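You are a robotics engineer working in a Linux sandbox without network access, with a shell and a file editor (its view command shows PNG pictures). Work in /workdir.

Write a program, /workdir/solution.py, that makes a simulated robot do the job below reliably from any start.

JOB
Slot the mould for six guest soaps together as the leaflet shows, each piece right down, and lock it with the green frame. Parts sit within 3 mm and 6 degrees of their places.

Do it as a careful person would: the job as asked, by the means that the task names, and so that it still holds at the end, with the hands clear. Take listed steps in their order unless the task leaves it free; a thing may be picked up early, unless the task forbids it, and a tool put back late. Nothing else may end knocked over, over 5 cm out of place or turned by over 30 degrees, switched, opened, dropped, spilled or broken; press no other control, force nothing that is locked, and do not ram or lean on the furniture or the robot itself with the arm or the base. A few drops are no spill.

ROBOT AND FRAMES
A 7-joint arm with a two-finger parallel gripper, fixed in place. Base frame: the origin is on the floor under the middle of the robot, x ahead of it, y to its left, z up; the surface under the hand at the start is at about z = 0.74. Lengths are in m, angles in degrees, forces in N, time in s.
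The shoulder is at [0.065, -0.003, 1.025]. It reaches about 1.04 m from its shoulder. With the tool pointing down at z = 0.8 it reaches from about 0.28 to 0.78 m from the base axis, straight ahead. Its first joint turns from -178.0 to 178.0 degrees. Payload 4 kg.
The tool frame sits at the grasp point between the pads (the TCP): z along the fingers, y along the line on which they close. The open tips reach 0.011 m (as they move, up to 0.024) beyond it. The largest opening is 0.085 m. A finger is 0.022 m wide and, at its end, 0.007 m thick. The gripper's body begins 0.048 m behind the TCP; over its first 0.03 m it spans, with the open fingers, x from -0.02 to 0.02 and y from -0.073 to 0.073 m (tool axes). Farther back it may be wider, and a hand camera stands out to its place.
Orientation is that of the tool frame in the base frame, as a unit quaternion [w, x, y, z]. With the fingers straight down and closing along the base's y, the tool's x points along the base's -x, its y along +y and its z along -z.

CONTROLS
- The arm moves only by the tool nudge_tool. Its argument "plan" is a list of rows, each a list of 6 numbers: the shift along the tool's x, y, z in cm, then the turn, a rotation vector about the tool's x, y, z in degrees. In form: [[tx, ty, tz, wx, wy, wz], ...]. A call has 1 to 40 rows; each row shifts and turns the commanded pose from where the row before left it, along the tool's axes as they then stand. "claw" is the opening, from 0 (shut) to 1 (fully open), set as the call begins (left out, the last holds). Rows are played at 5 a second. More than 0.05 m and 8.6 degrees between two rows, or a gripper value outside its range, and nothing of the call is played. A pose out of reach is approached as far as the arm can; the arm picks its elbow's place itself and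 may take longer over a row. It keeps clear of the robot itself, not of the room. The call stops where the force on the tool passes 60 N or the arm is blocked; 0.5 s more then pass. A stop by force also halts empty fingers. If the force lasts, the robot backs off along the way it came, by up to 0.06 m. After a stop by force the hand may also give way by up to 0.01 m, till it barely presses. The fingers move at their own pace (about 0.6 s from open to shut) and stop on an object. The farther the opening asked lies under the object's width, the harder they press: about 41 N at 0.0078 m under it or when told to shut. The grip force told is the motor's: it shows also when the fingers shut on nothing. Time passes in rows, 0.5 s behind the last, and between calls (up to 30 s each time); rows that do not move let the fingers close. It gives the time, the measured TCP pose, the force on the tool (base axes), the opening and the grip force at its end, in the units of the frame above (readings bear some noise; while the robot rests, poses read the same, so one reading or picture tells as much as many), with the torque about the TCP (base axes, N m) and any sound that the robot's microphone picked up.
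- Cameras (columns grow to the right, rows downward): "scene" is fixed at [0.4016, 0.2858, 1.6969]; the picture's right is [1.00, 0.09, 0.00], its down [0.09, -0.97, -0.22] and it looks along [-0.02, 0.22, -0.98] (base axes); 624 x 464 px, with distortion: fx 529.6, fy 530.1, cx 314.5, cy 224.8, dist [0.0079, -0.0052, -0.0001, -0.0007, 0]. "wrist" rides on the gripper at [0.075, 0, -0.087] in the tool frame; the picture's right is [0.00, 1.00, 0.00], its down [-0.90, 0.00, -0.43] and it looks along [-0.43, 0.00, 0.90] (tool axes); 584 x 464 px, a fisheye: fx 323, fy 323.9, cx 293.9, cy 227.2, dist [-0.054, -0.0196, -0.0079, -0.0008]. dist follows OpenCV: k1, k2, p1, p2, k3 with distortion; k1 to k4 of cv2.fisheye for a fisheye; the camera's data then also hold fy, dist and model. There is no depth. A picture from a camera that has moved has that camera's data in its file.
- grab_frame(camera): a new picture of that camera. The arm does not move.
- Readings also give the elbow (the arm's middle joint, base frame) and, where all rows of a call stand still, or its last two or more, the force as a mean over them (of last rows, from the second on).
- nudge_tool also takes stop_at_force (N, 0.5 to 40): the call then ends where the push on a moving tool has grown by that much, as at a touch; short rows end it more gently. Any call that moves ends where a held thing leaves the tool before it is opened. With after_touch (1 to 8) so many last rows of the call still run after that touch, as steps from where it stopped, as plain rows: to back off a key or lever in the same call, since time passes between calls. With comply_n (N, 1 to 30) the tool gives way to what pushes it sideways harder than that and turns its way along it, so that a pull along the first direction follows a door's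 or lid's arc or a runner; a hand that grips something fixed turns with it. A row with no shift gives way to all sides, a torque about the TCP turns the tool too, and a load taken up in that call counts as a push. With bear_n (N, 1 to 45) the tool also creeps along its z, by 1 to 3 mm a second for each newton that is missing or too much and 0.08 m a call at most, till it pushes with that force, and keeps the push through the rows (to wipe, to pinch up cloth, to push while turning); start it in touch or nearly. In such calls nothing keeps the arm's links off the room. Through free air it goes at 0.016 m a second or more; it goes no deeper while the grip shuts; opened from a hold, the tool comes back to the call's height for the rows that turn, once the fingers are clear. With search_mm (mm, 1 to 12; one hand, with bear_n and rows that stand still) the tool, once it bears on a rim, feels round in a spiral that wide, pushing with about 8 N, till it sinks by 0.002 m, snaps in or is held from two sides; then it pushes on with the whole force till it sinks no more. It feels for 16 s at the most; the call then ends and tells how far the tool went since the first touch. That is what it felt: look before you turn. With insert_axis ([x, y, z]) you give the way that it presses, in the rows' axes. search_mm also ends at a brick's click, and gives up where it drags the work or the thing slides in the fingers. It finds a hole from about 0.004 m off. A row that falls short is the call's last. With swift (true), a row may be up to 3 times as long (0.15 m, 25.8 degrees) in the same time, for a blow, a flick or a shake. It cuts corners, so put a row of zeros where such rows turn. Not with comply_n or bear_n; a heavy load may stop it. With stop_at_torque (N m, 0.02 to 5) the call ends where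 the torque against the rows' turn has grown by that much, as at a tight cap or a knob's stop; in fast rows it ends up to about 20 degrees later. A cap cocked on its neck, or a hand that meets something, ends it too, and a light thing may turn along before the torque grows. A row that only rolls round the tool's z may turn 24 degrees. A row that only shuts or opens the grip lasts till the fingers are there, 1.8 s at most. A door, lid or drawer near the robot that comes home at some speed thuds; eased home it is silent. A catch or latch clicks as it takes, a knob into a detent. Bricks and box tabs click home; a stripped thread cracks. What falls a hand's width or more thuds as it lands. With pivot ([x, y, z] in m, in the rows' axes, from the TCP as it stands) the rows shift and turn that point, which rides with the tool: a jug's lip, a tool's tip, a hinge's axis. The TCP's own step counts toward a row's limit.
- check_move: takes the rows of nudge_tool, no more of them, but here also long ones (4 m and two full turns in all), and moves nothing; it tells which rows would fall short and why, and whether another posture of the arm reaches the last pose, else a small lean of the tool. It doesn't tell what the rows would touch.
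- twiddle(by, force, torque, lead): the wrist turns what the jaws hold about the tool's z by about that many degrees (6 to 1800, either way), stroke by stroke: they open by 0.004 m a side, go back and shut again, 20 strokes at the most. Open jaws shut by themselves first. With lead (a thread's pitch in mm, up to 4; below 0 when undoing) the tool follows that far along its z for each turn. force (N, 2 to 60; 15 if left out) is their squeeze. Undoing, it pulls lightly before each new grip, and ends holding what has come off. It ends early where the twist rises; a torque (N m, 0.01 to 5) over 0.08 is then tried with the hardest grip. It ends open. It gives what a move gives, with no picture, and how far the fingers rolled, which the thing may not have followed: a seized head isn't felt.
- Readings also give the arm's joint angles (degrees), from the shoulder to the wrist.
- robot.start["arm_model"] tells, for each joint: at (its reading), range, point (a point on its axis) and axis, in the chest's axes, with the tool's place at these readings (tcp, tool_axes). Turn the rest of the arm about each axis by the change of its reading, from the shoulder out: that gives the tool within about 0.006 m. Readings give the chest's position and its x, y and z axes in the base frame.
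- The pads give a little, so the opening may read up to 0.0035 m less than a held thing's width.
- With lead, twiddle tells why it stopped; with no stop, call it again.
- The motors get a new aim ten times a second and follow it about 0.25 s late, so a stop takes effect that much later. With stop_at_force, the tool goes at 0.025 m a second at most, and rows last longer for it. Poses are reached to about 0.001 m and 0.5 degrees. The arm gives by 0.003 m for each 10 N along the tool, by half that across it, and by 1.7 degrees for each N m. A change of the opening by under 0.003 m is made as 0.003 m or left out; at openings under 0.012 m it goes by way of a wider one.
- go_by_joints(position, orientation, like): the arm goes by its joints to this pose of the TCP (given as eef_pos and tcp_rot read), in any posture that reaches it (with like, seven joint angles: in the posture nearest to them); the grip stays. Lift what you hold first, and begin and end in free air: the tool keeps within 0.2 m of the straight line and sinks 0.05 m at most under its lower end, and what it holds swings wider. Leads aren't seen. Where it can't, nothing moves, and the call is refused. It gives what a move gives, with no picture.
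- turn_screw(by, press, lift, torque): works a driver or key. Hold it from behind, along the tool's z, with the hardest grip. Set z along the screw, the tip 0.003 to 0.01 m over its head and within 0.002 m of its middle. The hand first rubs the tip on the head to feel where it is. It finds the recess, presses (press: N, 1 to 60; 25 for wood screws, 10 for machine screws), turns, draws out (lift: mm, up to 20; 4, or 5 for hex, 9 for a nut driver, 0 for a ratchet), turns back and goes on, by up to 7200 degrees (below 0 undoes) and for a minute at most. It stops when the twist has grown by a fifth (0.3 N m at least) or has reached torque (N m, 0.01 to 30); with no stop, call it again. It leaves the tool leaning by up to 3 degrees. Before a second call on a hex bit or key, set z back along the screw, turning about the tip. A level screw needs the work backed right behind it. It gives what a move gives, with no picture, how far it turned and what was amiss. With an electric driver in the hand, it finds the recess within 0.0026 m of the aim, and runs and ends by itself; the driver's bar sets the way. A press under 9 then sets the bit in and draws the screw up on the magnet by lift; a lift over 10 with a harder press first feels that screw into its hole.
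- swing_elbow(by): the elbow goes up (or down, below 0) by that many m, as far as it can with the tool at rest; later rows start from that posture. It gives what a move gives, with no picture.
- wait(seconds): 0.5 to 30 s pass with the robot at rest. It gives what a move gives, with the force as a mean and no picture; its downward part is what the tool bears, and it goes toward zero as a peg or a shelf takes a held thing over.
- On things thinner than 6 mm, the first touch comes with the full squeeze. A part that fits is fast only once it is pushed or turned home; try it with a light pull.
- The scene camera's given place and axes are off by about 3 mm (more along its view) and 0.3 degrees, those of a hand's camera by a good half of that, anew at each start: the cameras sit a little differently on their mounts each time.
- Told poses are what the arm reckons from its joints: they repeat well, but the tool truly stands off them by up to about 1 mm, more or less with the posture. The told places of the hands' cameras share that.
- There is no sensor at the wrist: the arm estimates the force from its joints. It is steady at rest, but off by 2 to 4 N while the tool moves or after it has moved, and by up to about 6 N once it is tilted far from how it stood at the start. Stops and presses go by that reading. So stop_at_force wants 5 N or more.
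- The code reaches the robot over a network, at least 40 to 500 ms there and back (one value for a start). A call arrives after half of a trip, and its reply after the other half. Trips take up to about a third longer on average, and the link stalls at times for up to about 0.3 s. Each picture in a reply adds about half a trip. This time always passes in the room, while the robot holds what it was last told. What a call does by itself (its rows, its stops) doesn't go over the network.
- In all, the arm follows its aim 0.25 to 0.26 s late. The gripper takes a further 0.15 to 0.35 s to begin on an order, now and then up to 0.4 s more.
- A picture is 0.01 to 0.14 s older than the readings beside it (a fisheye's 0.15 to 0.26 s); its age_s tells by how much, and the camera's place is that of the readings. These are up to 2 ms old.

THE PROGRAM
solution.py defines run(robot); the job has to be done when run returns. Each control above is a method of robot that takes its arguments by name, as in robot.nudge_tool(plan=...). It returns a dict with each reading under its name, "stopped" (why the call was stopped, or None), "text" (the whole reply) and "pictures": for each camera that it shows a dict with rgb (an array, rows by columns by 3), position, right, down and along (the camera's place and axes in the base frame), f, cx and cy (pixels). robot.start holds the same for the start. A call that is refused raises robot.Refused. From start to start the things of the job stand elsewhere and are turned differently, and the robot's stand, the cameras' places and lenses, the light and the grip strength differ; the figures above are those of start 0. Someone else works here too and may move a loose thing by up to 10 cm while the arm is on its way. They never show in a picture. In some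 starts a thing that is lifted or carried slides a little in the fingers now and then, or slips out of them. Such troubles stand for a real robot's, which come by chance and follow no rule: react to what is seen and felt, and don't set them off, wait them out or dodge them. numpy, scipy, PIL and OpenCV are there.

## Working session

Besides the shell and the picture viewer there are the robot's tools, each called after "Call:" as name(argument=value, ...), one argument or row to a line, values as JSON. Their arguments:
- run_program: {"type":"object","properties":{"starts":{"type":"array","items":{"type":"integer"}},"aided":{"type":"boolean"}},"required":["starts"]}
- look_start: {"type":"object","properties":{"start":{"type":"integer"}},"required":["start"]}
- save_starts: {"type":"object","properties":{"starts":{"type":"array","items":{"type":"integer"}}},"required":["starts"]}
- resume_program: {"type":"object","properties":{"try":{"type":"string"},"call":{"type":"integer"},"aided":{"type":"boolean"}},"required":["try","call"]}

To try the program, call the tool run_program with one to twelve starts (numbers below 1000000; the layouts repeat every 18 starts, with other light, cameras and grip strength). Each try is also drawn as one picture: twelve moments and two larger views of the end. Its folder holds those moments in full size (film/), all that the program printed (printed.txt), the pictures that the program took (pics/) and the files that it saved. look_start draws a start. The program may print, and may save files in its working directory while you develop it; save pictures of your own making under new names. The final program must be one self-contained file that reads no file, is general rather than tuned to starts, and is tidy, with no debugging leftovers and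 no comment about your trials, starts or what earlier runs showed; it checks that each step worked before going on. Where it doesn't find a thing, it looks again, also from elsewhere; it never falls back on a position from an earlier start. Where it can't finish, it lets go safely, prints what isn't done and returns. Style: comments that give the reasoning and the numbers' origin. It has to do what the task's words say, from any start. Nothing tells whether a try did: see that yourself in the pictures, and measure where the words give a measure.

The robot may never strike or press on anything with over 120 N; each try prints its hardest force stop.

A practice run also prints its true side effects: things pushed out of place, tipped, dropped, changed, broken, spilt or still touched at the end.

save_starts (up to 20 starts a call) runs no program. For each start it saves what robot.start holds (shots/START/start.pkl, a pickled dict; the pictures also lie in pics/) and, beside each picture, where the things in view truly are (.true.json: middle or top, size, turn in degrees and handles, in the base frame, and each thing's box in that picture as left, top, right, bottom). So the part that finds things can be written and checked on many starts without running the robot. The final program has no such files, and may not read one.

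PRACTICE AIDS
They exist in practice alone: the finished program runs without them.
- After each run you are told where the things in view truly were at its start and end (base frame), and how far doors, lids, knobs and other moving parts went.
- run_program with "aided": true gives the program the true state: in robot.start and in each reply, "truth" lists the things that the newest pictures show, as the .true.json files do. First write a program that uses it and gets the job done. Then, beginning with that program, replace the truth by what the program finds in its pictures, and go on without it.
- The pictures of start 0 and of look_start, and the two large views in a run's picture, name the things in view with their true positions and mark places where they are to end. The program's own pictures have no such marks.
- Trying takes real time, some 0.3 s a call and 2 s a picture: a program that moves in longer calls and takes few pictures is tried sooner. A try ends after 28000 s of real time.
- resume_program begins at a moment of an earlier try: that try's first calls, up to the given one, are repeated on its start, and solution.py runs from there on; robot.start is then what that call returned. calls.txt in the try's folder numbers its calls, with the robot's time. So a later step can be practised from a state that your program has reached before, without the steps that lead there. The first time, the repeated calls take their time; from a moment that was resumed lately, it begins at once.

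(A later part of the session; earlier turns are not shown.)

```bash
cd /workdir; cat dev/p2_vision.py; cat dev/p3_arm.py
```

```text
# ---------------------------------------------------------------- seeing

# The hand camera's told place in the tool frame; its view leans 25.5 degrees towards the fingers.
CAMERA = pose(0.075, 0, -0.087, pitch=-25.5) @ pose(yaw=90)


def finger_reach(opening):
    """How far the tips stand beyond the TCP: 24 mm shut, 11 mm open, on the links' arc."""
    return 0.024 - 0.013 * (opening / 0.085) ** 2


def hand_boxes(opening):
    """Generous boxes round the fingers, their links and the gripper's body, in the tool frame."""
    y, tip = opening / 2 / MM, finger_reach(opening) / MM + 1.5
    boxes = [(-40, 40, -45, 45, -140, -62)] + both(lambda s: [
        (-13, 13, s * (y - 1.2), s * (y + 16), tip - 45, tip),
        (-22, 22, s * (y - 1.2), s * (y + 32), -90, tip - 38),
        (-22, 22, s * y, s * 75, -90, tip - 55)])
    return np.sort(np.reshape(boxes, (-1, 3, 2)), axis=2).transpose(0, 2, 1) * MM


class View:
    """One picture with its camera."""

    def __init__(self, picture, opening=0.085):
        self.lens = picture
        self.rgb = np.asarray(picture["rgb"], np.float32) / 255
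        self.on_hand = picture.get("model") == "fisheye"
        self.opening = opening
        self.told = np.eye(4)
        axes = np.c_[picture["right"], picture["down"], picture["along"]]
        self.told[:3, :3] = Rotation.from_matrix(axes).as_matrix()
        self.told[:3, 3] = picture["position"]
        self.tool = self.told @ inv(CAMERA) if self.on_hand else None
        # Blur mixes light, not grey levels: only with the gamma undone does an edge stay in its place.
        self.light = cv2.GaussianBlur(self.rgb ** 2.2, (0, 0), 0.6)

    def project(self, points):
        """Pixels of points given in the camera's axes."""
        lens, k = self.lens, self.lens["dist"]
        x, y, z = points.T
        if self.on_hand:
            r = np.hypot(x, y) + 1e-12
            a = np.arctan2(r, z)
            scale = a * (1 + k[0] * a ** 2 + k[1] * a ** 4 + k[2] * a ** 6 + k[3] * a ** 8) / r
            u, v = x * scale, y * scale
        else:
            x, y = x / np.maximum(z, 1e-3), y / np.maximum(z, 1e-3)
            r2 = np.minimum(x * x + y * y, 2.0)
            scale = 1 + k[0] * r2 + k[1] * r2 ** 2 + k[4] * r2 ** 3
            u = x * scale + 2 * k[2] * x * y + k[3] * (r2 + 2 * x * x)
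            v = y * scale + 2 * k[3] * x * y + k[2] * (r2 + 2 * y * y)
        return np.c_[lens["f"] * u + lens["cx"], lens["fy"] * v + lens["cy"]]

    def covers(self, points, pixels):
        """Which points fall within the picture; the fisheye's round field ends at about 57 degrees."""
        rows, columns = self.rgb.shape[:2]
        ahead = points[:, 2] > np.cos(57 * DEG) * np.linalg.norm(points, axis=1)
        return ahead & (pixels > 3).all(1) & (pixels < [columns - 4, rows - 4]).all(1)

    def profiles(self, pixels, normals, radius):
        """Light along each edge's normal, in quarter pixels, averaged over 3 pixels of the edge."""
        steps = np.arange(-radius - 1.5, radius + 1.51, 0.25)
        across = pixels[:, None] + steps[:, None] * normals[:, None]
        along = np.c_[-normals[:, 1], normals[:, 0]][:, None]
        total = 0
        for side in (-1, 0, 1):
            at = (across + side * along).astype(np.float32)
            total = total + cv2.remap(self.light, at[..., 0], at[..., 1], cv2.INTER_CUBIC,
                                      borderMode=cv2.BORDER_REPLICATE)
        return steps[3:-3], np.maximum(total / 3, 0)

    def edges(self, pixels, normals, radius):
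        """Offsets along the normals, and at each the slope of the light and the contrast in grey levels."""
        steps, light = self.profiles(pixels, normals, radius)
        grey = 255 * light ** (1 / 2.2)
        slope = np.linalg.norm(light[:, 6:] - light[:, :-6], axis=2)
        contrast = np.linalg.norm(grey[:, 6:] - grey[:, :-6], axis=2) / 1.5
        return steps, slope, contrast

    def nearest_edges(self, pixels, normals, radius):
        """For each point, the offset in pixels to the most likely edge and that edge's contrast."""
        steps, slope, contrast = self.edges(pixels, normals, radius)
        peak = np.zeros(slope.shape, bool)
        peak[:, 2:-2] = (slope[:, 2:-2] >= slope[:, 1:-3]) & (slope[:, 2:-2] > slope[:, 3:-1])
        merit = peak * contrast * np.exp(-0.5 * (steps / radius) ** 2)
        row, best = np.arange(len(merit)), np.clip(merit.argmax(1), 2, len(steps) - 3)
        a, b, c = slope[row, best - 2], slope[row, best], slope[row, best + 2]
        offset = steps[best] + 0.5 * np.clip(0.5 * (a - c) / np.minimum(a - 2 * b + c, -1e-9), -1, 1)
        return offset, np.where(merit.max(1) > 0, contrast[row, best], 0)


class Outline:
    """The edge points of one body that a view should show."""

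    def __init__(self, body, index, view, camera):
        self.body = body
        place = inv(camera) @ body.world(view.tool)
        self.points = apply(place, body.shape.points[index])
        self.pixels = view.project(self.points)
        slopes = np.stack([(view.project(self.points + 1e-6 * e) - self.pixels) / 1e-6 for e in np.eye(3)], 2)
        tangents = np.einsum("nij,nj->ni", slopes, body.shape.ways[index] @ place[:3, :3].T)
        length = np.linalg.norm(tangents, axis=1) + 1e-9
        self.normals = np.c_[-tangents[:, 1], tangents[:, 0]] / length[:, None]
        self.pull = np.einsum("ni,nij->nj", self.normals, slopes)
        # An edge seen end-on tells nothing, and one on the underside is blurred by its own shadow.
        self.weight = np.clip(length / np.linalg.norm(self.pull, axis=1) / 0.5, 0, 1) ** 2
        if not body.held():
            self.weight *= np.where(body.shape.points[index, 2] < 0.1 * MM, 0.2, 1)

    def jacobian(self, frame):
        """Pixels that the points move along their normals per twist of a frame (given in camera axes)."""
        pull = self.pull @ frame[:3, :3]
        return np.c_[pull, np.cross(apply(inv(frame), self.points), pull)]


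class Scene:
    """What is known of the things, and the fitting of their edges to pictures."""

    def __init__(self):
        self.bodies = []
        self.mount = np.zeros(6)

    def camera(self, view):
        return view.told @ twist(self.mount) if view.on_hand else view.told

    def present(self, view):
        return [b for b in self.bodies if view.on_hand or not b.held()]

    def visible(self, view, camera, points):
        """Which points of the room are in the picture and behind neither the hand nor a known thing."""
        seen = apply(inv(camera), points)
        index = np.flatnonzero(view.covers(seen, view.project(seen)))
        screens = [(b.world(view.tool), b.shape.boxes) for b in self.present(view)]
        if view.on_hand:
            screens.append((view.tool, hand_boxes(view.opening)))
        for place, boxes in screens:
            back = inv(place)
            eye, there = apply(back, camera[:3, 3]), apply(back, points[index])
            hull = np.array([[boxes[:, 0].min(0), boxes[:, 1].max(0)]])
            near = np.flatnonzero(hidden(eye, there, hull))
            index = np.delete(index, near[hidden(eye, there[near], boxes)])
        return index

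    def outlines(self, view, camera):
        found = []
        for body in self.present(view):
            index = self.visible(view, camera, apply(body.world(view.tool), body.shape.points))
            if len(index):
                found.append(Outline(body, index, view, camera))
        if found:
            # Two edges less than 3 pixels apart merge in the blur and pull each other off.
            every = np.vstack([o.pixels for o in found])
            tree = cKDTree(every)
            for o in found:
                distance, other = tree.query(o.pixels, k=12, distance_upper_bound=5)
                apart = every[np.minimum(other, len(every) - 1)] - o.pixels[:, None]
                across = np.abs(np.einsum("nkj,nj->nk", apart, o.normals))
                along = np.sqrt(np.maximum((apart ** 2).sum(2) - across ** 2, 0))
                crowded = ((distance < 5) & (across > 0.5) & (across < 3) & (along > 1.5)).any(1)
                o.weight = o.weight * np.where(crowded, 0.1, 1)
        return found

    def fit(self, views, free, radii=(4, 3, 2, 1.5, 1.5), mount=None, slack=None):
        """Move the free bodies till their edges lie on those of the pictures.

        free maps a body to its spread, or to (spread, expected pose). With mount, the hand camera's
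        seat is fitted too; with slack, each picture may have been taken that far from where it is told.
        """
        bodies = list(free)
        sigma = [free[b][0] if isinstance(free[b], tuple) else free[b] for b in bodies]
        expected = [free[b][1] if isinstance(free[b], tuple) else b.local for b in bodies]
        fixed = np.full(6, 1e-9)
        sigma += [fixed if mount is None else mount] + [fixed if slack is None else slack] * len(views)
        stiffness = np.concatenate(sigma) ** -2.0
        slips = np.zeros((len(views), 6))
        seat = 6 * len(bodies)
        for radius in radii:
            off = np.concatenate([gap(e, b.local) for e, b in zip(expected, bodies)]
                                 + [self.mount * (mount is not None), slips.ravel()])
            normal, pull = np.diag(stiffness), -stiffness * off
            for n, view in enumerate(views):
                shift = view.tool @ twist(slips[n]) @ inv(view.tool) if view.on_hand else np.eye(4)
                camera = shift @ self.camera(view)
                for o in self.outlines(view, camera):
                    movers = [b for b in o.body.chain() if b in free]
                    if not movers:
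                        continue
                    offset, contrast = view.nearest_edges(o.pixels, o.normals, radius)
                    # Edge places are good to about half a pixel; faint and far-off ones count less.
                    weight = o.weight * np.clip((contrast - 3) / 12, 0, 1) ** 2
                    weight = weight / (1 + (offset / (0.3 * radius)) ** 2) / 0.5 ** 2
                    J = np.zeros((len(offset), len(off)))
                    for b in movers:
                        at = 6 * bodies.index(b)
                        J[:, at:at + 6] = o.jacobian(inv(camera) @ b.world(view.tool))
                    if view.on_hand:
                        J[:, seat:seat + 6] = -o.jacobian(np.eye(4))
                        J[:, seat + 6 * n + 6:seat + 6 * n + 12] = -o.jacobian(inv(CAMERA))
                    normal += J.T @ (J * weight[:, None])
                    pull += J.T @ (weight * offset)
            step = np.linalg.solve(normal, pull).reshape(-1, 6)
            for b, s in zip(bodies, step):
                b.local = b.local @ twist(s)
            self.mount = self.mount + step[len(bodies)]
            slips += step[len(bodies) + 1:]
        return slips

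    def match(self, view, bodies):
        """The share of these bodies' edges that the picture shows within a pixel, and how many were due."""
        hits = due = 0.0
        for o in self.outlines(view, self.camera(view)):
            if o.body in bodies:
                offset, contrast = view.nearest_edges(o.pixels, o.normals, 2)
                hits += (o.weight * (np.abs(offset) < 1) * np.clip((contrast - 3) / 6, 0, 1)).sum()
                due += o.weight.sum()
        return hits / max(due, 1e-9), due

    def search(self, view, body, reach, turn):
        """Try all shifts up to reach and turns up to turn of a body (with what it carries); take the best."""
        camera = self.camera(view)
        mine = [o for o in self.outlines(view, camera) if body in o.body.chain()]
        if not mine:
            return
        frame = inv(camera) @ body.world(view.tool)
        J = np.vstack([o.jacobian(frame)[:, [0, 1, 5]] for o in mine])
        weight = np.concatenate([o.weight for o in mine])
        limits = np.array([reach, reach, turn * DEG])
        radius = int(np.clip((np.abs(J) @ limits).max(), 4, 60))
        steps, _, contrast = view.edges(np.vstack([o.pixels for o in mine]),
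                                        np.vstack([o.normals for o in mine]), radius)
        merit = weight[:, None] * np.tanh(contrast / 20)
        # The grid is so fine that most points move by 1.5 pixels at the most from node to node.
        counts = np.clip(np.percentile(np.abs(J), 90, axis=0) * limits / 1.5, 1, 16).astype(int)
        grid = np.stack(np.meshgrid(*[np.linspace(-m, m, 2 * c + 1) for m, c in zip(limits, counts)]), -1)
        grid = grid.reshape(-1, 3).astype(np.float32)
        score = np.zeros(len(grid))
        for j, m in zip(J.astype(np.float32), merit):
            score += m[np.clip(np.rint((grid @ j - steps[0]) * 4).astype(int), 0, len(steps) - 1)]
        x, y, yaw = grid[score.argmax()]
        body.local = body.local @ pose(x, y, yaw=yaw / DEG)


# ---------------------------------------------------------------- moving

FLIP = pose(roll=180)          # a tool that points down, in the axes of an upright thing
TRAVEL_Z = TABLE_Z + 0.135     # a held side hangs 55 mm below the TCP; the tallest part stands 63 mm high
STILL = [0.0] * 6


class Arm:
    """Absolute tool poses on top of nudge_tool. Every move starts from the measured pose."""

    def __init__(self, robot):
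        self.robot = robot
        self.reading = robot.start
        self.seen = None
        model = robot.start["arm_model"]
        points = np.array(model["point"])
        self.shoulder = np.array(robot.start["chest position"]) + [points[0, 0], points[0, 1], points[1, 2]]
        self.span = np.linalg.norm(points[3] - points[1]) + np.linalg.norm(points[5] - points[3])
        self.hand_length = np.linalg.norm(np.array(model["tcp"]) - points[5])

    @property
    def tool(self):
        """The tool's pose; a hand picture tells its turn ten times finer than the readings do."""
        if self.seen is not None:
            return self.seen
        w, x, y, z = self.reading["tcp_rot"]
        T = pose(*self.reading["eef_pos"])
        T[:3, :3] = Rotation.from_quat([x, y, z, w]).as_matrix()
        return T

    @property
    def opening(self):
        return self.reading["width"]

    def look(self, camera="wrist"):
        view = View(self.robot.grab_frame(camera=camera)["pictures"][camera], self.opening)
        if view.on_hand:
            self.seen = view.tool
        return view

    def wrist(self, T):
        return apply(T, np.array([0, 0, -self.hand_length])) - self.shoulder

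    def spare(self, T):
        """How much longer the arm is than this pose needs."""
        return self.span - np.linalg.norm(self.wrist(T))

    def swivel(self, T):
        """The last joint's angle at this pose with the elbow straight up; it ends at 175 degrees."""
        x, y, _ = self.wrist(T)
        return wrap(heading(T) - np.degrees(np.arctan2(y, x)))

    def play(self, rows, **options):
        for first in range(0, len(rows), 40):
            self.reading = self.robot.nudge_tool(plan=rows[first:first + 40], **options)
            self.seen = None
            if self.reading["stopped"]:
                return False
        return True

    def rows(self, poses, step=0.04, turn=7.0):
        """Rows that lead from the present pose through these poses in straight lines."""
        rows, here = [], self.tool
        for goal in poses:
            start, way = here, gap(here, goal)
            count = int(max(1, np.ceil(np.linalg.norm(way[:3]) / step),
                            np.ceil(np.linalg.norm(way[3:]) / DEG / turn)))
            for k in range(1, count + 1):
                there = start @ twist(way * k / count)
                row = gap(here, there)
                rows.append([float(v) for v in np.r_[row[:3] * 100, row[3:] / DEG]])
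                here = there
        return rows

    def move(self, *poses, step=0.04, turn=7.0, **options):
        return self.play(self.rows(poses, step, turn) + [STILL], **options)

    def grip(self, opening):
        self.play([STILL], claw=float(np.clip(opening / 0.085, 0, 1)))

    def within_reach(self, T):
        """The pose, drawn in towards the shoulder as far as it must be to leave the elbow a little bent."""
        wrist = self.wrist(T)
        radius, most = np.hypot(*wrist[:2]), np.sqrt(max((self.span - 0.008) ** 2 - wrist[2] ** 2, 0.01))
        return pose(*(wrist[:2] * min(0, most / radius - 1))) @ T

    def travel(self, goal, height=TRAVEL_Z, **options):
        """Up, across and down to a pose, turning the way round that keeps the last joint off its end."""
        here = self.tool
        first, last = raised(here, max(0, height - here[2, 3])), raised(goal, max(0, height - goal[2, 3]))
        swivel, joint = self.swivel(here), self.reading["joint angles"][6]
        if abs(swivel - joint) > 180:
            swivel += 360 * np.sign(joint - swivel)
        orbit = wrap(heading(goal) - self.swivel(goal) - heading(here) + self.swivel(here))
        turn = self.swivel(goal) - swivel + orbit
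        lean = Rotation.from_matrix((inv(pose(yaw=turn) @ here) @ goal)[:3, :3]).as_rotvec()
        count = int(max(1, np.ceil(np.linalg.norm(last[:3, 3] - first[:3, 3]) / 0.04), np.ceil(abs(turn) / 6.5)))
        poses = []
        for share in np.linspace(0, 1, count + 1):
            T = pose(yaw=turn * share) @ here @ twist(np.r_[0, 0, 0, lean * share])
            T[:3, 3] = first[:3, 3] + share * (last[:3, 3] - first[:3, 3])
            poses.append(self.within_reach(T))
        return self.move(*poses, goal, step=0.045, turn=8.0, **options)
```

```bash
cd /workdir; cat dev/dbg.py; cat dev/exp.py; cat dev/t1.py; ls shots/0 shots/0/pics; cat shots/0/pics/000_scene.true.json
```

```text
import json,pickle,glob,os
np.set_printoptions(suppress=True,precision=2,linewidth=160)
def mmdeg(v): return np.r_[v[:3]*1e3,np.degrees(v[3:])]
def load_view(path,opening=0.085):
    d=json.load(open(path[:-4]+'.json')); d={k:(np.array(v) if isinstance(v,list) else v) for k,v in d.items()}
    d['rgb']=cv2.imread(path)[:,:,::-1]; return View(d,opening)
def overlay(sc,view,k=2):
    vis=cv2.resize((view.rgb[:,:,::-1]*255).astype('u1'),None,fx=k,fy=k,interpolation=cv2.INTER_CUBIC)
    for o in sc.outlines(view,sc.camera(view)):
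        off,c=view.nearest_edges(o.pixels,o.normals,2)
        for a,f,cc,w in zip(o.pixels,off,c,o.weight):
            col=(255,80,0) if w<0.15 else (0,255,255) if cc<6 else (0,255,0) if abs(f)<0.7 else (0,0,255)
            cv2.circle(vis,tuple(np.round(((a+0.5)*k-0.5)*8).astype(int)),8,col,-1,cv2.LINE_AA,3)
    return vis
LOG=[]
def truth(robot,n): return [t for t in robot.start['truth'] if t['name']==n]
def run(robot):
    arm=Arm(robot); sc=Scene()
    tb=truth(robot,'mould base')[0]; ts=truth(robot,'mould side')
    base=Body(BASE,pose(*tb['centre'][:2],.74,tb['yaw']))
    sides=[Body(SIDE,pose(*t['centre'][:2],.746,t['yaw'])@pose(y=0.0025)) for t in ts]
    tl=truth(robot,'long divider')[0]
    sc.bodies=[base]+sides+[Body(LONG,pose(*tl['centre'][:2],.746,-135)),Body(LONG_RACK,raised(sides[1].local,-.006))]
    V=[]
    for h in (0,90,180):
        arm.travel(pose(*(base.local[:2,3]*0.9),0.88,h-45)@FLIP,claw=1.0); V.append(arm.look())
    sc.search(V[0],base,.006,2)
    sl=sc.fit(V,{base:spread(5,5,1,.05,.05,3)},mount=spread(2,2,2,.2,.2,.2),slack=spread(.15,.15,.15,.02,.02,.02),radii=(5,4,3,2,1.5,1.5))
    print('mount',mmdeg(sc.mount),'base',mmdeg(gap(pose(*tb['centre'][:2],.74,tb['yaw']),base.local)))
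    s=sides[1]; G=pose(0,-.0025,.055,yaw=180)@FLIP
    arm.travel(raised(s.local@G,.04),claw=.4); v=arm.look()
    sc.fit([v],{b:spread(3,3,1,.3,.1,1) for b in sc.bodies[1:]})
    arm.move(raised(s.local@G,.01),s.local@G); arm.grip(0); v=arm.look()
    H=inv(v.tool)@s.local; H=pose(H[0,3],0.0025,H[2,3],yaw=180,roll=180)
    s.parent=HAND; s.local=H.copy()
    cands=[base.local@pose(yaw=a)@pose(0,-.0464,.008) for a in (0,180)]
    a=0 if arm.spare(cands[0]@G)>arm.spare(cands[1]@G) else 180
    slot=pose(yaw=a)@pose(0,-.0464,.008)
    B0=base.local.copy()
    def see(tag):
        v=arm.look(); sc.search(v,base,.004,1.5); s.local=H.copy(); sc.search(v,s,.002,.5)
        sc.fit([v],{base:(spread(5,5,1,.1,.1,3),B0),s:(spread(5,1,5,.03,5,1),H)})
        print(tag,'piece in slot',mmdeg(gap(base.local@slot,s.world(v.tool))),'hand',mmdeg(gap(H,s.local)),'base',mmdeg(gap(B0,base.local))[[0,1,5]],'F',arm.reading['wrist_force'],arm.reading['wrist_torque'],arm.reading['stopped'])
    def at(x=0,y=0,z=0,yaw=0,pitch=0): return base.local@slot@pose(x*MM,y*MM,z*MM,yaw,pitch)@inv(s.local)
    arm.move(raised(arm.tool,.05)); arm.travel(at(z=20)); see('hover')
    for y in (0,1.0,-1.0,1.6,-1.6):
        arm.move(at(y=y,z=10)); see(f'-- y {y} above'); arm.move(arm.tool@pose(z=0.004),step=.002); see('pressed'); arm.move(at(z=12))
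    for name,o in (('y',dict(y=1.8)),('y',dict(y=-1.8)),('yaw',dict(yaw=1)),('x',dict(x=1.8))):
        arm.move(at(z=9.5,**o)); see(f'-- search {o}')
        arm.play([STILL]*3,bear_n=8,search_mm=3); print([l for l in arm.reading['text'].split('\n') if not l.startswith(('chest','elbow','joint','tcp','eef','wrist','width','grip'))]); see('after'); arm.move(at(z=14)); see('up')
    arm.move(at(z=9.5)); arm.play([STILL]*3,bear_n=8,search_mm=3); see('in')
    arm.move(at(z=1)); see('eased')
    d=-base.local[:2,3]/np.linalg.norm(base.local[:2,3])*0.06
    arm.move(pose(*d)@arm.tool,step=.005); base.local=pose(*d)@base.local; B0=base.local.copy(); see('dragged')
    arm.grip(.03); arm.move(raised(arm.tool,.08))
for f in ('p1_model','p2_vision','dbg'): exec(open(f'/workdir/dev/{f}.py').read())
fs=sorted(glob.glob('runs/005_start9/pics/*wrist.png'))[2:]
V=[load_view(f,0.0128) for f in fs]
sc=Scene(); sc.mount=np.r_[-0.67e-3,0,.26e-3,np.radians([-.09,.03,-.11])]
S0=pose(0,0.0025,0.055,yaw=180,roll=180)
base=Body(BASE,pose(.52,.385,.74,-66.3)); side=Body(SIDE,S0,HAND); sc.bodies=[base,side]
for v in V[:10]:
    side.local=S0.copy(); sc.search(v,side,0.003,1)
    sc.fit([v],{side:(spread(5,2,5,.3,5,1),S0),base:spread(5,5,1,.2,.2,3)})
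    print(mmdeg(gap(S0,side.local)),np.round(sc.match(v,[side]),2))
cv2.imwrite('pics/a.png',overlay(sc,V[9],3)[:1300,700:1100].transpose(1,0,2))
shots/0:
pics
start.pkl

shots/0/pics:
000_scene.json
000_scene.png
000_scene.true.json
000_wrist.json
000_wrist.png
000_wrist.true.json
{"time_s": 0.0, "things": [{"name": "mould base", "centre": [0.506, 0.533, 0.748], "size": [0.22, 0.136, 0.016], "yaw": -31.0, "tilt": 0, "foot_top_z": [0.74, 0.756], "box": [311, 146, 452, 273]}, {"name": "mould side", "centre": [0.253, 0.652, 0.773], "size": [0.2, 0.013, 0.055], "yaw": -135.0, "tilt": 0, "foot_top_z": [0.746, 0.801], "box": [236, 92, 294, 143]}, {"name": "mould side", "centre": [0.284, 0.621, 0.773], "size": [0.2, 0.013, 0.055], "yaw": -135.0, "tilt": 0, "foot_top_z": [0.746, 0.801], "box": [256, 110, 309, 160]}, {"name": "mould end", "centre": [0.52, 0.299, 0.769], "size": [0.008, 0.09, 0.047], "yaw": -45.0, "tilt": 0, "foot_top_z": [0.746, 0.793], "box": [361, 320, 406, 359]}, {"name": "mould end", "centre": [0.607, 0.385, 0.769], "size": [0.008, 0.09, 0.047], "yaw": -45.0, "tilt": 0, "foot_top_z": [0.746, 0.793], "box": [413, 273, 459, 312]}, {"name": "short divider", "centre": [0.553, 0.266, 0.769], "size": [0.004, 0.09, 0.047], "yaw": -45.0, "tilt": 0, "foot_top_z": [0.746, 0.793], "box": [379, 342, 423, 380]}, {"name": "short divider", "centre": [0.639, 0.352, 0.769], "size": [0.004, 0.09, 0.047], "yaw": -45.0, "tilt": 0, "foot_top_z": [0.746, 0.793], "box": [431, 294, 477, 331]}, {"name": "long divider", "centre": [0.317, 0.588, 0.77], "size": [0.169, 0.004, 0.047], "yaw": 45.0, "tilt": 0, "foot_top_z": [0.746, 0.793], "box": [260, 135, 317, 190]}, {"name": "clamping frame", "centre": [0.383, 0.394, 0.757], "size": [0.222, 0.122, 0.034], "yaw": -42.0, "tilt": 0, "foot_top_z":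 [0.74, 0.774], "box": [248, 211, 376, 348]}]}
```

View /workdir/start0/pics/000_scene.png

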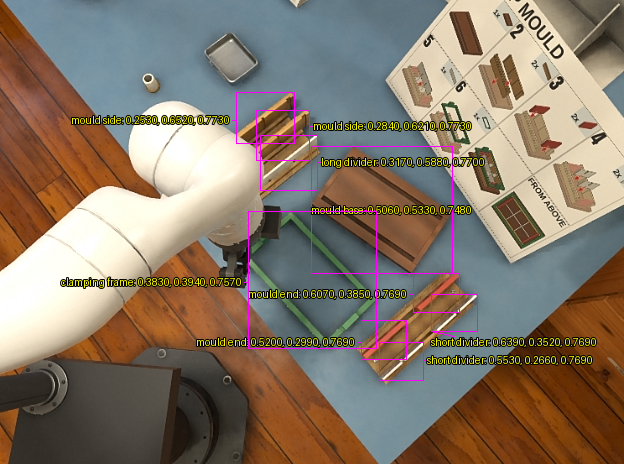

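```bash
cd /workdir; python3 -c "
import cv2,numpy as np
ims=[cv2.imread(f'shots/{i}/pics/000_scene.png') for i in range(18)]
for k in range(2):
    g=np.vstack([np.hstack([cv2.putText(ims[9*k+3*r+c].copy(),str(9*k+3*r+c),(10,30),0,1,(255,255,255),2) for c in range(3)]) for r in range(3)])
    cv2.imwrite(f'pics/all{k}.png',g)
"; cat runs/008_start0/printed.txt | cut -c1-260 | head -80
```

```text
mount [-0.27  1.26 -1.01 -0.15 -0.03 -0.01] base [-1.01  0.   -0.38  0.01 -0.01  0.08]
hover piece in slot [-1.01 -0.47 20.49  0.15  0.64 -0.7 ] hand [-0.21  0.31  0.79 -0.01  0.55 -0.24] base [-0.4  -0.19  0.01] F [0.3, 0.0, 0.5] [-0.1, 0.18, 0.28] None
-- y 0 above piece in slot [-0.04 -0.31  9.59  0.13  0.01  0.14] hand [-0.25  0.28  0.78 -0.01  0.68 -0.25] base [-0.15 -0.35  0.  ] F [0.4, -0.2, 0.3] [0.14, 0.24, 0.21] None
pressed piece in slot [-0.14  0.55  5.61  0.24  0.13 -0.1 ] hand [-0.37  0.27  0.9  -0.01  0.72 -0.34] base [-0.1  -0.22  0.01] F [1.4, 1.7, 0.8] [0.12, 0.09, 0.1] None
-- y 1.0 above piece in slot [-1.73  1.59 10.39 -0.14  0.28 -0.28] hand [-0.35  0.27  0.92 -0.01  0.53 -0.36] base [ 0.16 -0.85  0.19] F [-0.1, 0.9, -0.1] [-0.14, 0.0, 0.24] None
pressed piece in slot [-1.73  1.83  7.05 -0.04  0.65 -0.25] hand [-0.46  0.26  1.   -0.01  0.7  -0.33] base [-0.04 -0.71  0.16] F [-0.3, -0.6, 2.6] [0.01, 0.19, 0.22] None
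-- y -1.0 above piece in slot [-0.99 -1.37 10.06  0.31 -0.03  0.16] hand [-0.43  0.26  1.01 -0.01  0.62 -0.3 ] base [-0.25 -0.61  0.15] F [0.4, 0.0, 0.5] [-0.05, 0.02, 0.06] None
pressed piece in slot [-1.19 -0.99  7.93  0.37  0.38  0.18] hand [-0.46  0.26  0.96 -0.01  0.66 -0.29] base [-0.14 -0.53  0.14] F [-0.3, 0.0, 2.9] [0.22, 0.18, 0.16] None
-- y 1.6 above piece in slot [-0.33  2.79 11.01  0.46 -0.16 -0.4 ] hand [-0.48  0.27  0.97 -0.01  0.69 -0.29] base [-0.47 -0.41  0.22] F [0.1, -0.6, 0.1] [-0.05, -0.04, 0.29] None
pressed piece in slot [-0.88  3.04  8.01  0.49  0.28 -0.25] hand [-0.47  0.28  0.95 -0.01  0.68 -0.27] base [-0.01 -0.57  0.19] F [0.3, -0.6, 2.0] [0.08, 0.02, 0.19] None
-- y -1.6 above piece in slot [-1.38 -2.1   9.03  0.08  0.04 -0.24] hand [-0.48  0.26  0.97 -0.01  0.73 -0.3 ] base [ 0.03 -0.42  0.16] F [0.0, 0.6, 0.3] [-0.03, 0.14, 0.13] None
pressed piece in slot [-1.54 -0.29  7.14  0.31  0.26 -0.07] hand [-0.48  0.29  0.95 -0.01  0.75 -0.27] base [-0.23 -0.67  0.17] F [1.6, 1.4, 3.9] [0.0, 0.11, 0.26] None
-- search {'y': 1.8} piece in slot [-1.55  1.88 10.22 -0.11 -0.07 -0.05] hand [-0.44  0.28  0.93 -0.01  0.7  -0.28] base [-0.08 -0.77  0.15] F [0.0, -0.8, 0.3] [0.23, -0.07, 0.19] None
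['clock: 55.5', 'mean force: [-1.58, -1.55, 6.0]', 'the tool went since the first touch: [0.0002, -0.0009, -0.0072]', 'stopped in row 3: it sank and bears again, or is held from two sides; the commanded pose is now the measured one']
after piece in slot [-0.8   1.25  0.11 -0.29  0.44  0.  ] hand [-0.77  0.36  1.04 -0.01  1.25 -0.1 ] base [-0.08 -0.7   0.16] F [-0.4, -0.7, 1.9] [0.14, -0.23, 0.29] stopped in row 3: it sank and bears again, or is held from two sides; the commanded pose is no
up piece in slot [ 0.14 -0.2  13.73  0.02  0.13 -0.09] hand [-0.75  0.26  0.99 -0.01  1.33 -0.24] base [-0.01 -0.73  0.12] F [1.0, -0.6, 0.2] [0.06, 0.2, 0.13] None
-- search {'y': -1.8} piece in slot [-0.08 -1.76  9.34 -0.01 -0.1  -0.08] hand [-0.65  0.27  0.99 -0.01  1.06 -0.26] base [ 0.09 -0.64  0.09] F [0.4, 0.8, 0.3] [-0.14, 0.08, 0.25] None
['clock: 76.5', 'mean force: [-0.49, -0.52, 7.87]', 'the tool went since the first touch: [-0.0027, 0.0004, -0.0016]']
after piece in slot [-0.57  1.17  0.31 -0.21  0.74 -0.22] hand [-1.28  0.4   2.94 -0.01  2.04  0.32] base [-2.08 -3.91 -0.4 ] F [-0.6, -6.4, 9.2] [-0.01, 0.28, 0.48] None
up piece in slot [-2.13  1.87  9.63  0.17 -0.51  0.26] hand [-0.82  0.31  2.69 -0.01  1.6  -0.15] base [-1.56 -3.53 -0.46] F [-0.5, 0.1, 0.3] [0.0, 0.01, 0.12] None
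-- search {'yaw': 1} piece in slot [0.48 0.32 8.68 0.31 0.27 1.11] hand [-0.87  0.3   2.7  -0.01  1.62 -0.22] base [-2.14 -4.03 -0.48] F [0.1, -0.3, 0.6] [0.01, 0.06, 0.44] None
['clock: 84.4', 'mean force: [-1.37, -1.97, 6.75]', 'the tool went since the first touch: [0.0003, 0.0017, -0.0079]', 'stopped in row 3: it sank and bears again, or is held from two sides; the commanded pose is now the measured one']
after piece in slot [ 0.03  1.01  0.23 -0.29  0.48 -0.22] hand [-0.57  0.28  3.14 -0.01  1.14 -0.37] base [-2.53 -3.32 -0.35] F [-1.2, 0.3, 0.6] [0.08, 0.01, 0.24] stopped in row 3: it sank and bears again, or is held from two sides; the commanded pose is now 
up piece in slot [-0.42  0.3  13.42 -0.01 -0.07 -0.1 ] hand [-0.33  0.31  2.98 -0.01  1.   -0.31] base [-1.85 -2.95 -0.37] F [-0.5, 1.4, 0.6] [-0.38, 0.03, 0.12] None
-- search {'x': 1.8} piece in slot [ 1.95 -0.17  9.47 -0.04  0.1  -0.14] hand [-0.46  0.31  3.03 -0.01  1.15 -0.3 ] base [-2.7  -3.12 -0.32] F [0.3, 0.3, 1.7] [-0.03, 0.15, 0.14] None
['clock: 104.6', 'mean force: [-0.83, -0.65, 7.8]', 'the tool went since the first touch: [-0.0036, -0.0009, -0.0066]']
after piece in slot [-2.    0.97 -2.96  1.19  2.68  0.1 ] hand [-1.77  0.59  2.48 -0.01  2.76  0.08] base [-3.45 -4.43 -0.17] F [-0.6, 3.8, 8.1] [-0.04, 0.38, 0.52] None
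up piece in slot [ 0.89 -1.27  8.13 -0.78  0.85 -0.23] hand [-1.9   0.22  2.24 -0.01  3.63 -0.28] base [-2.21 -7.59 -0.19] F [-0.7, 0.5, 0.5] [-0.09, -0.21, 0.07] None
in piece in slot [-0.64  1.03  0.06  0.58  0.92  0.17] hand [-1.2   0.31  7.78 -0.    4.58 -0.49] base [ -5.9  -11.9   -0.64] F [-4.3, 1.9, 7.7] [-0.08, 0.03, 0.1] None
eased piece in slot [-4.3   1.04  3.74 -0.09 -2.56  0.3 ] hand [-5.35  0.55 11.82 -0.    1.31 -0.06] base [ -5.72 -11.91  -0.54] F [-2.1, 2.9, 6.4] [0.24, 0.13, 0.36] None
dragged piece in slot [-5.61  0.21  0.08 -0.11  1.45 -0.18] hand [-6.38  0.33  8.94 -0.    6.   -0.43] base [ 6.37  0.69 -0.37] F [2.4, 3.2, 3.3] [-0.05, -0.07, 0.0] None
```

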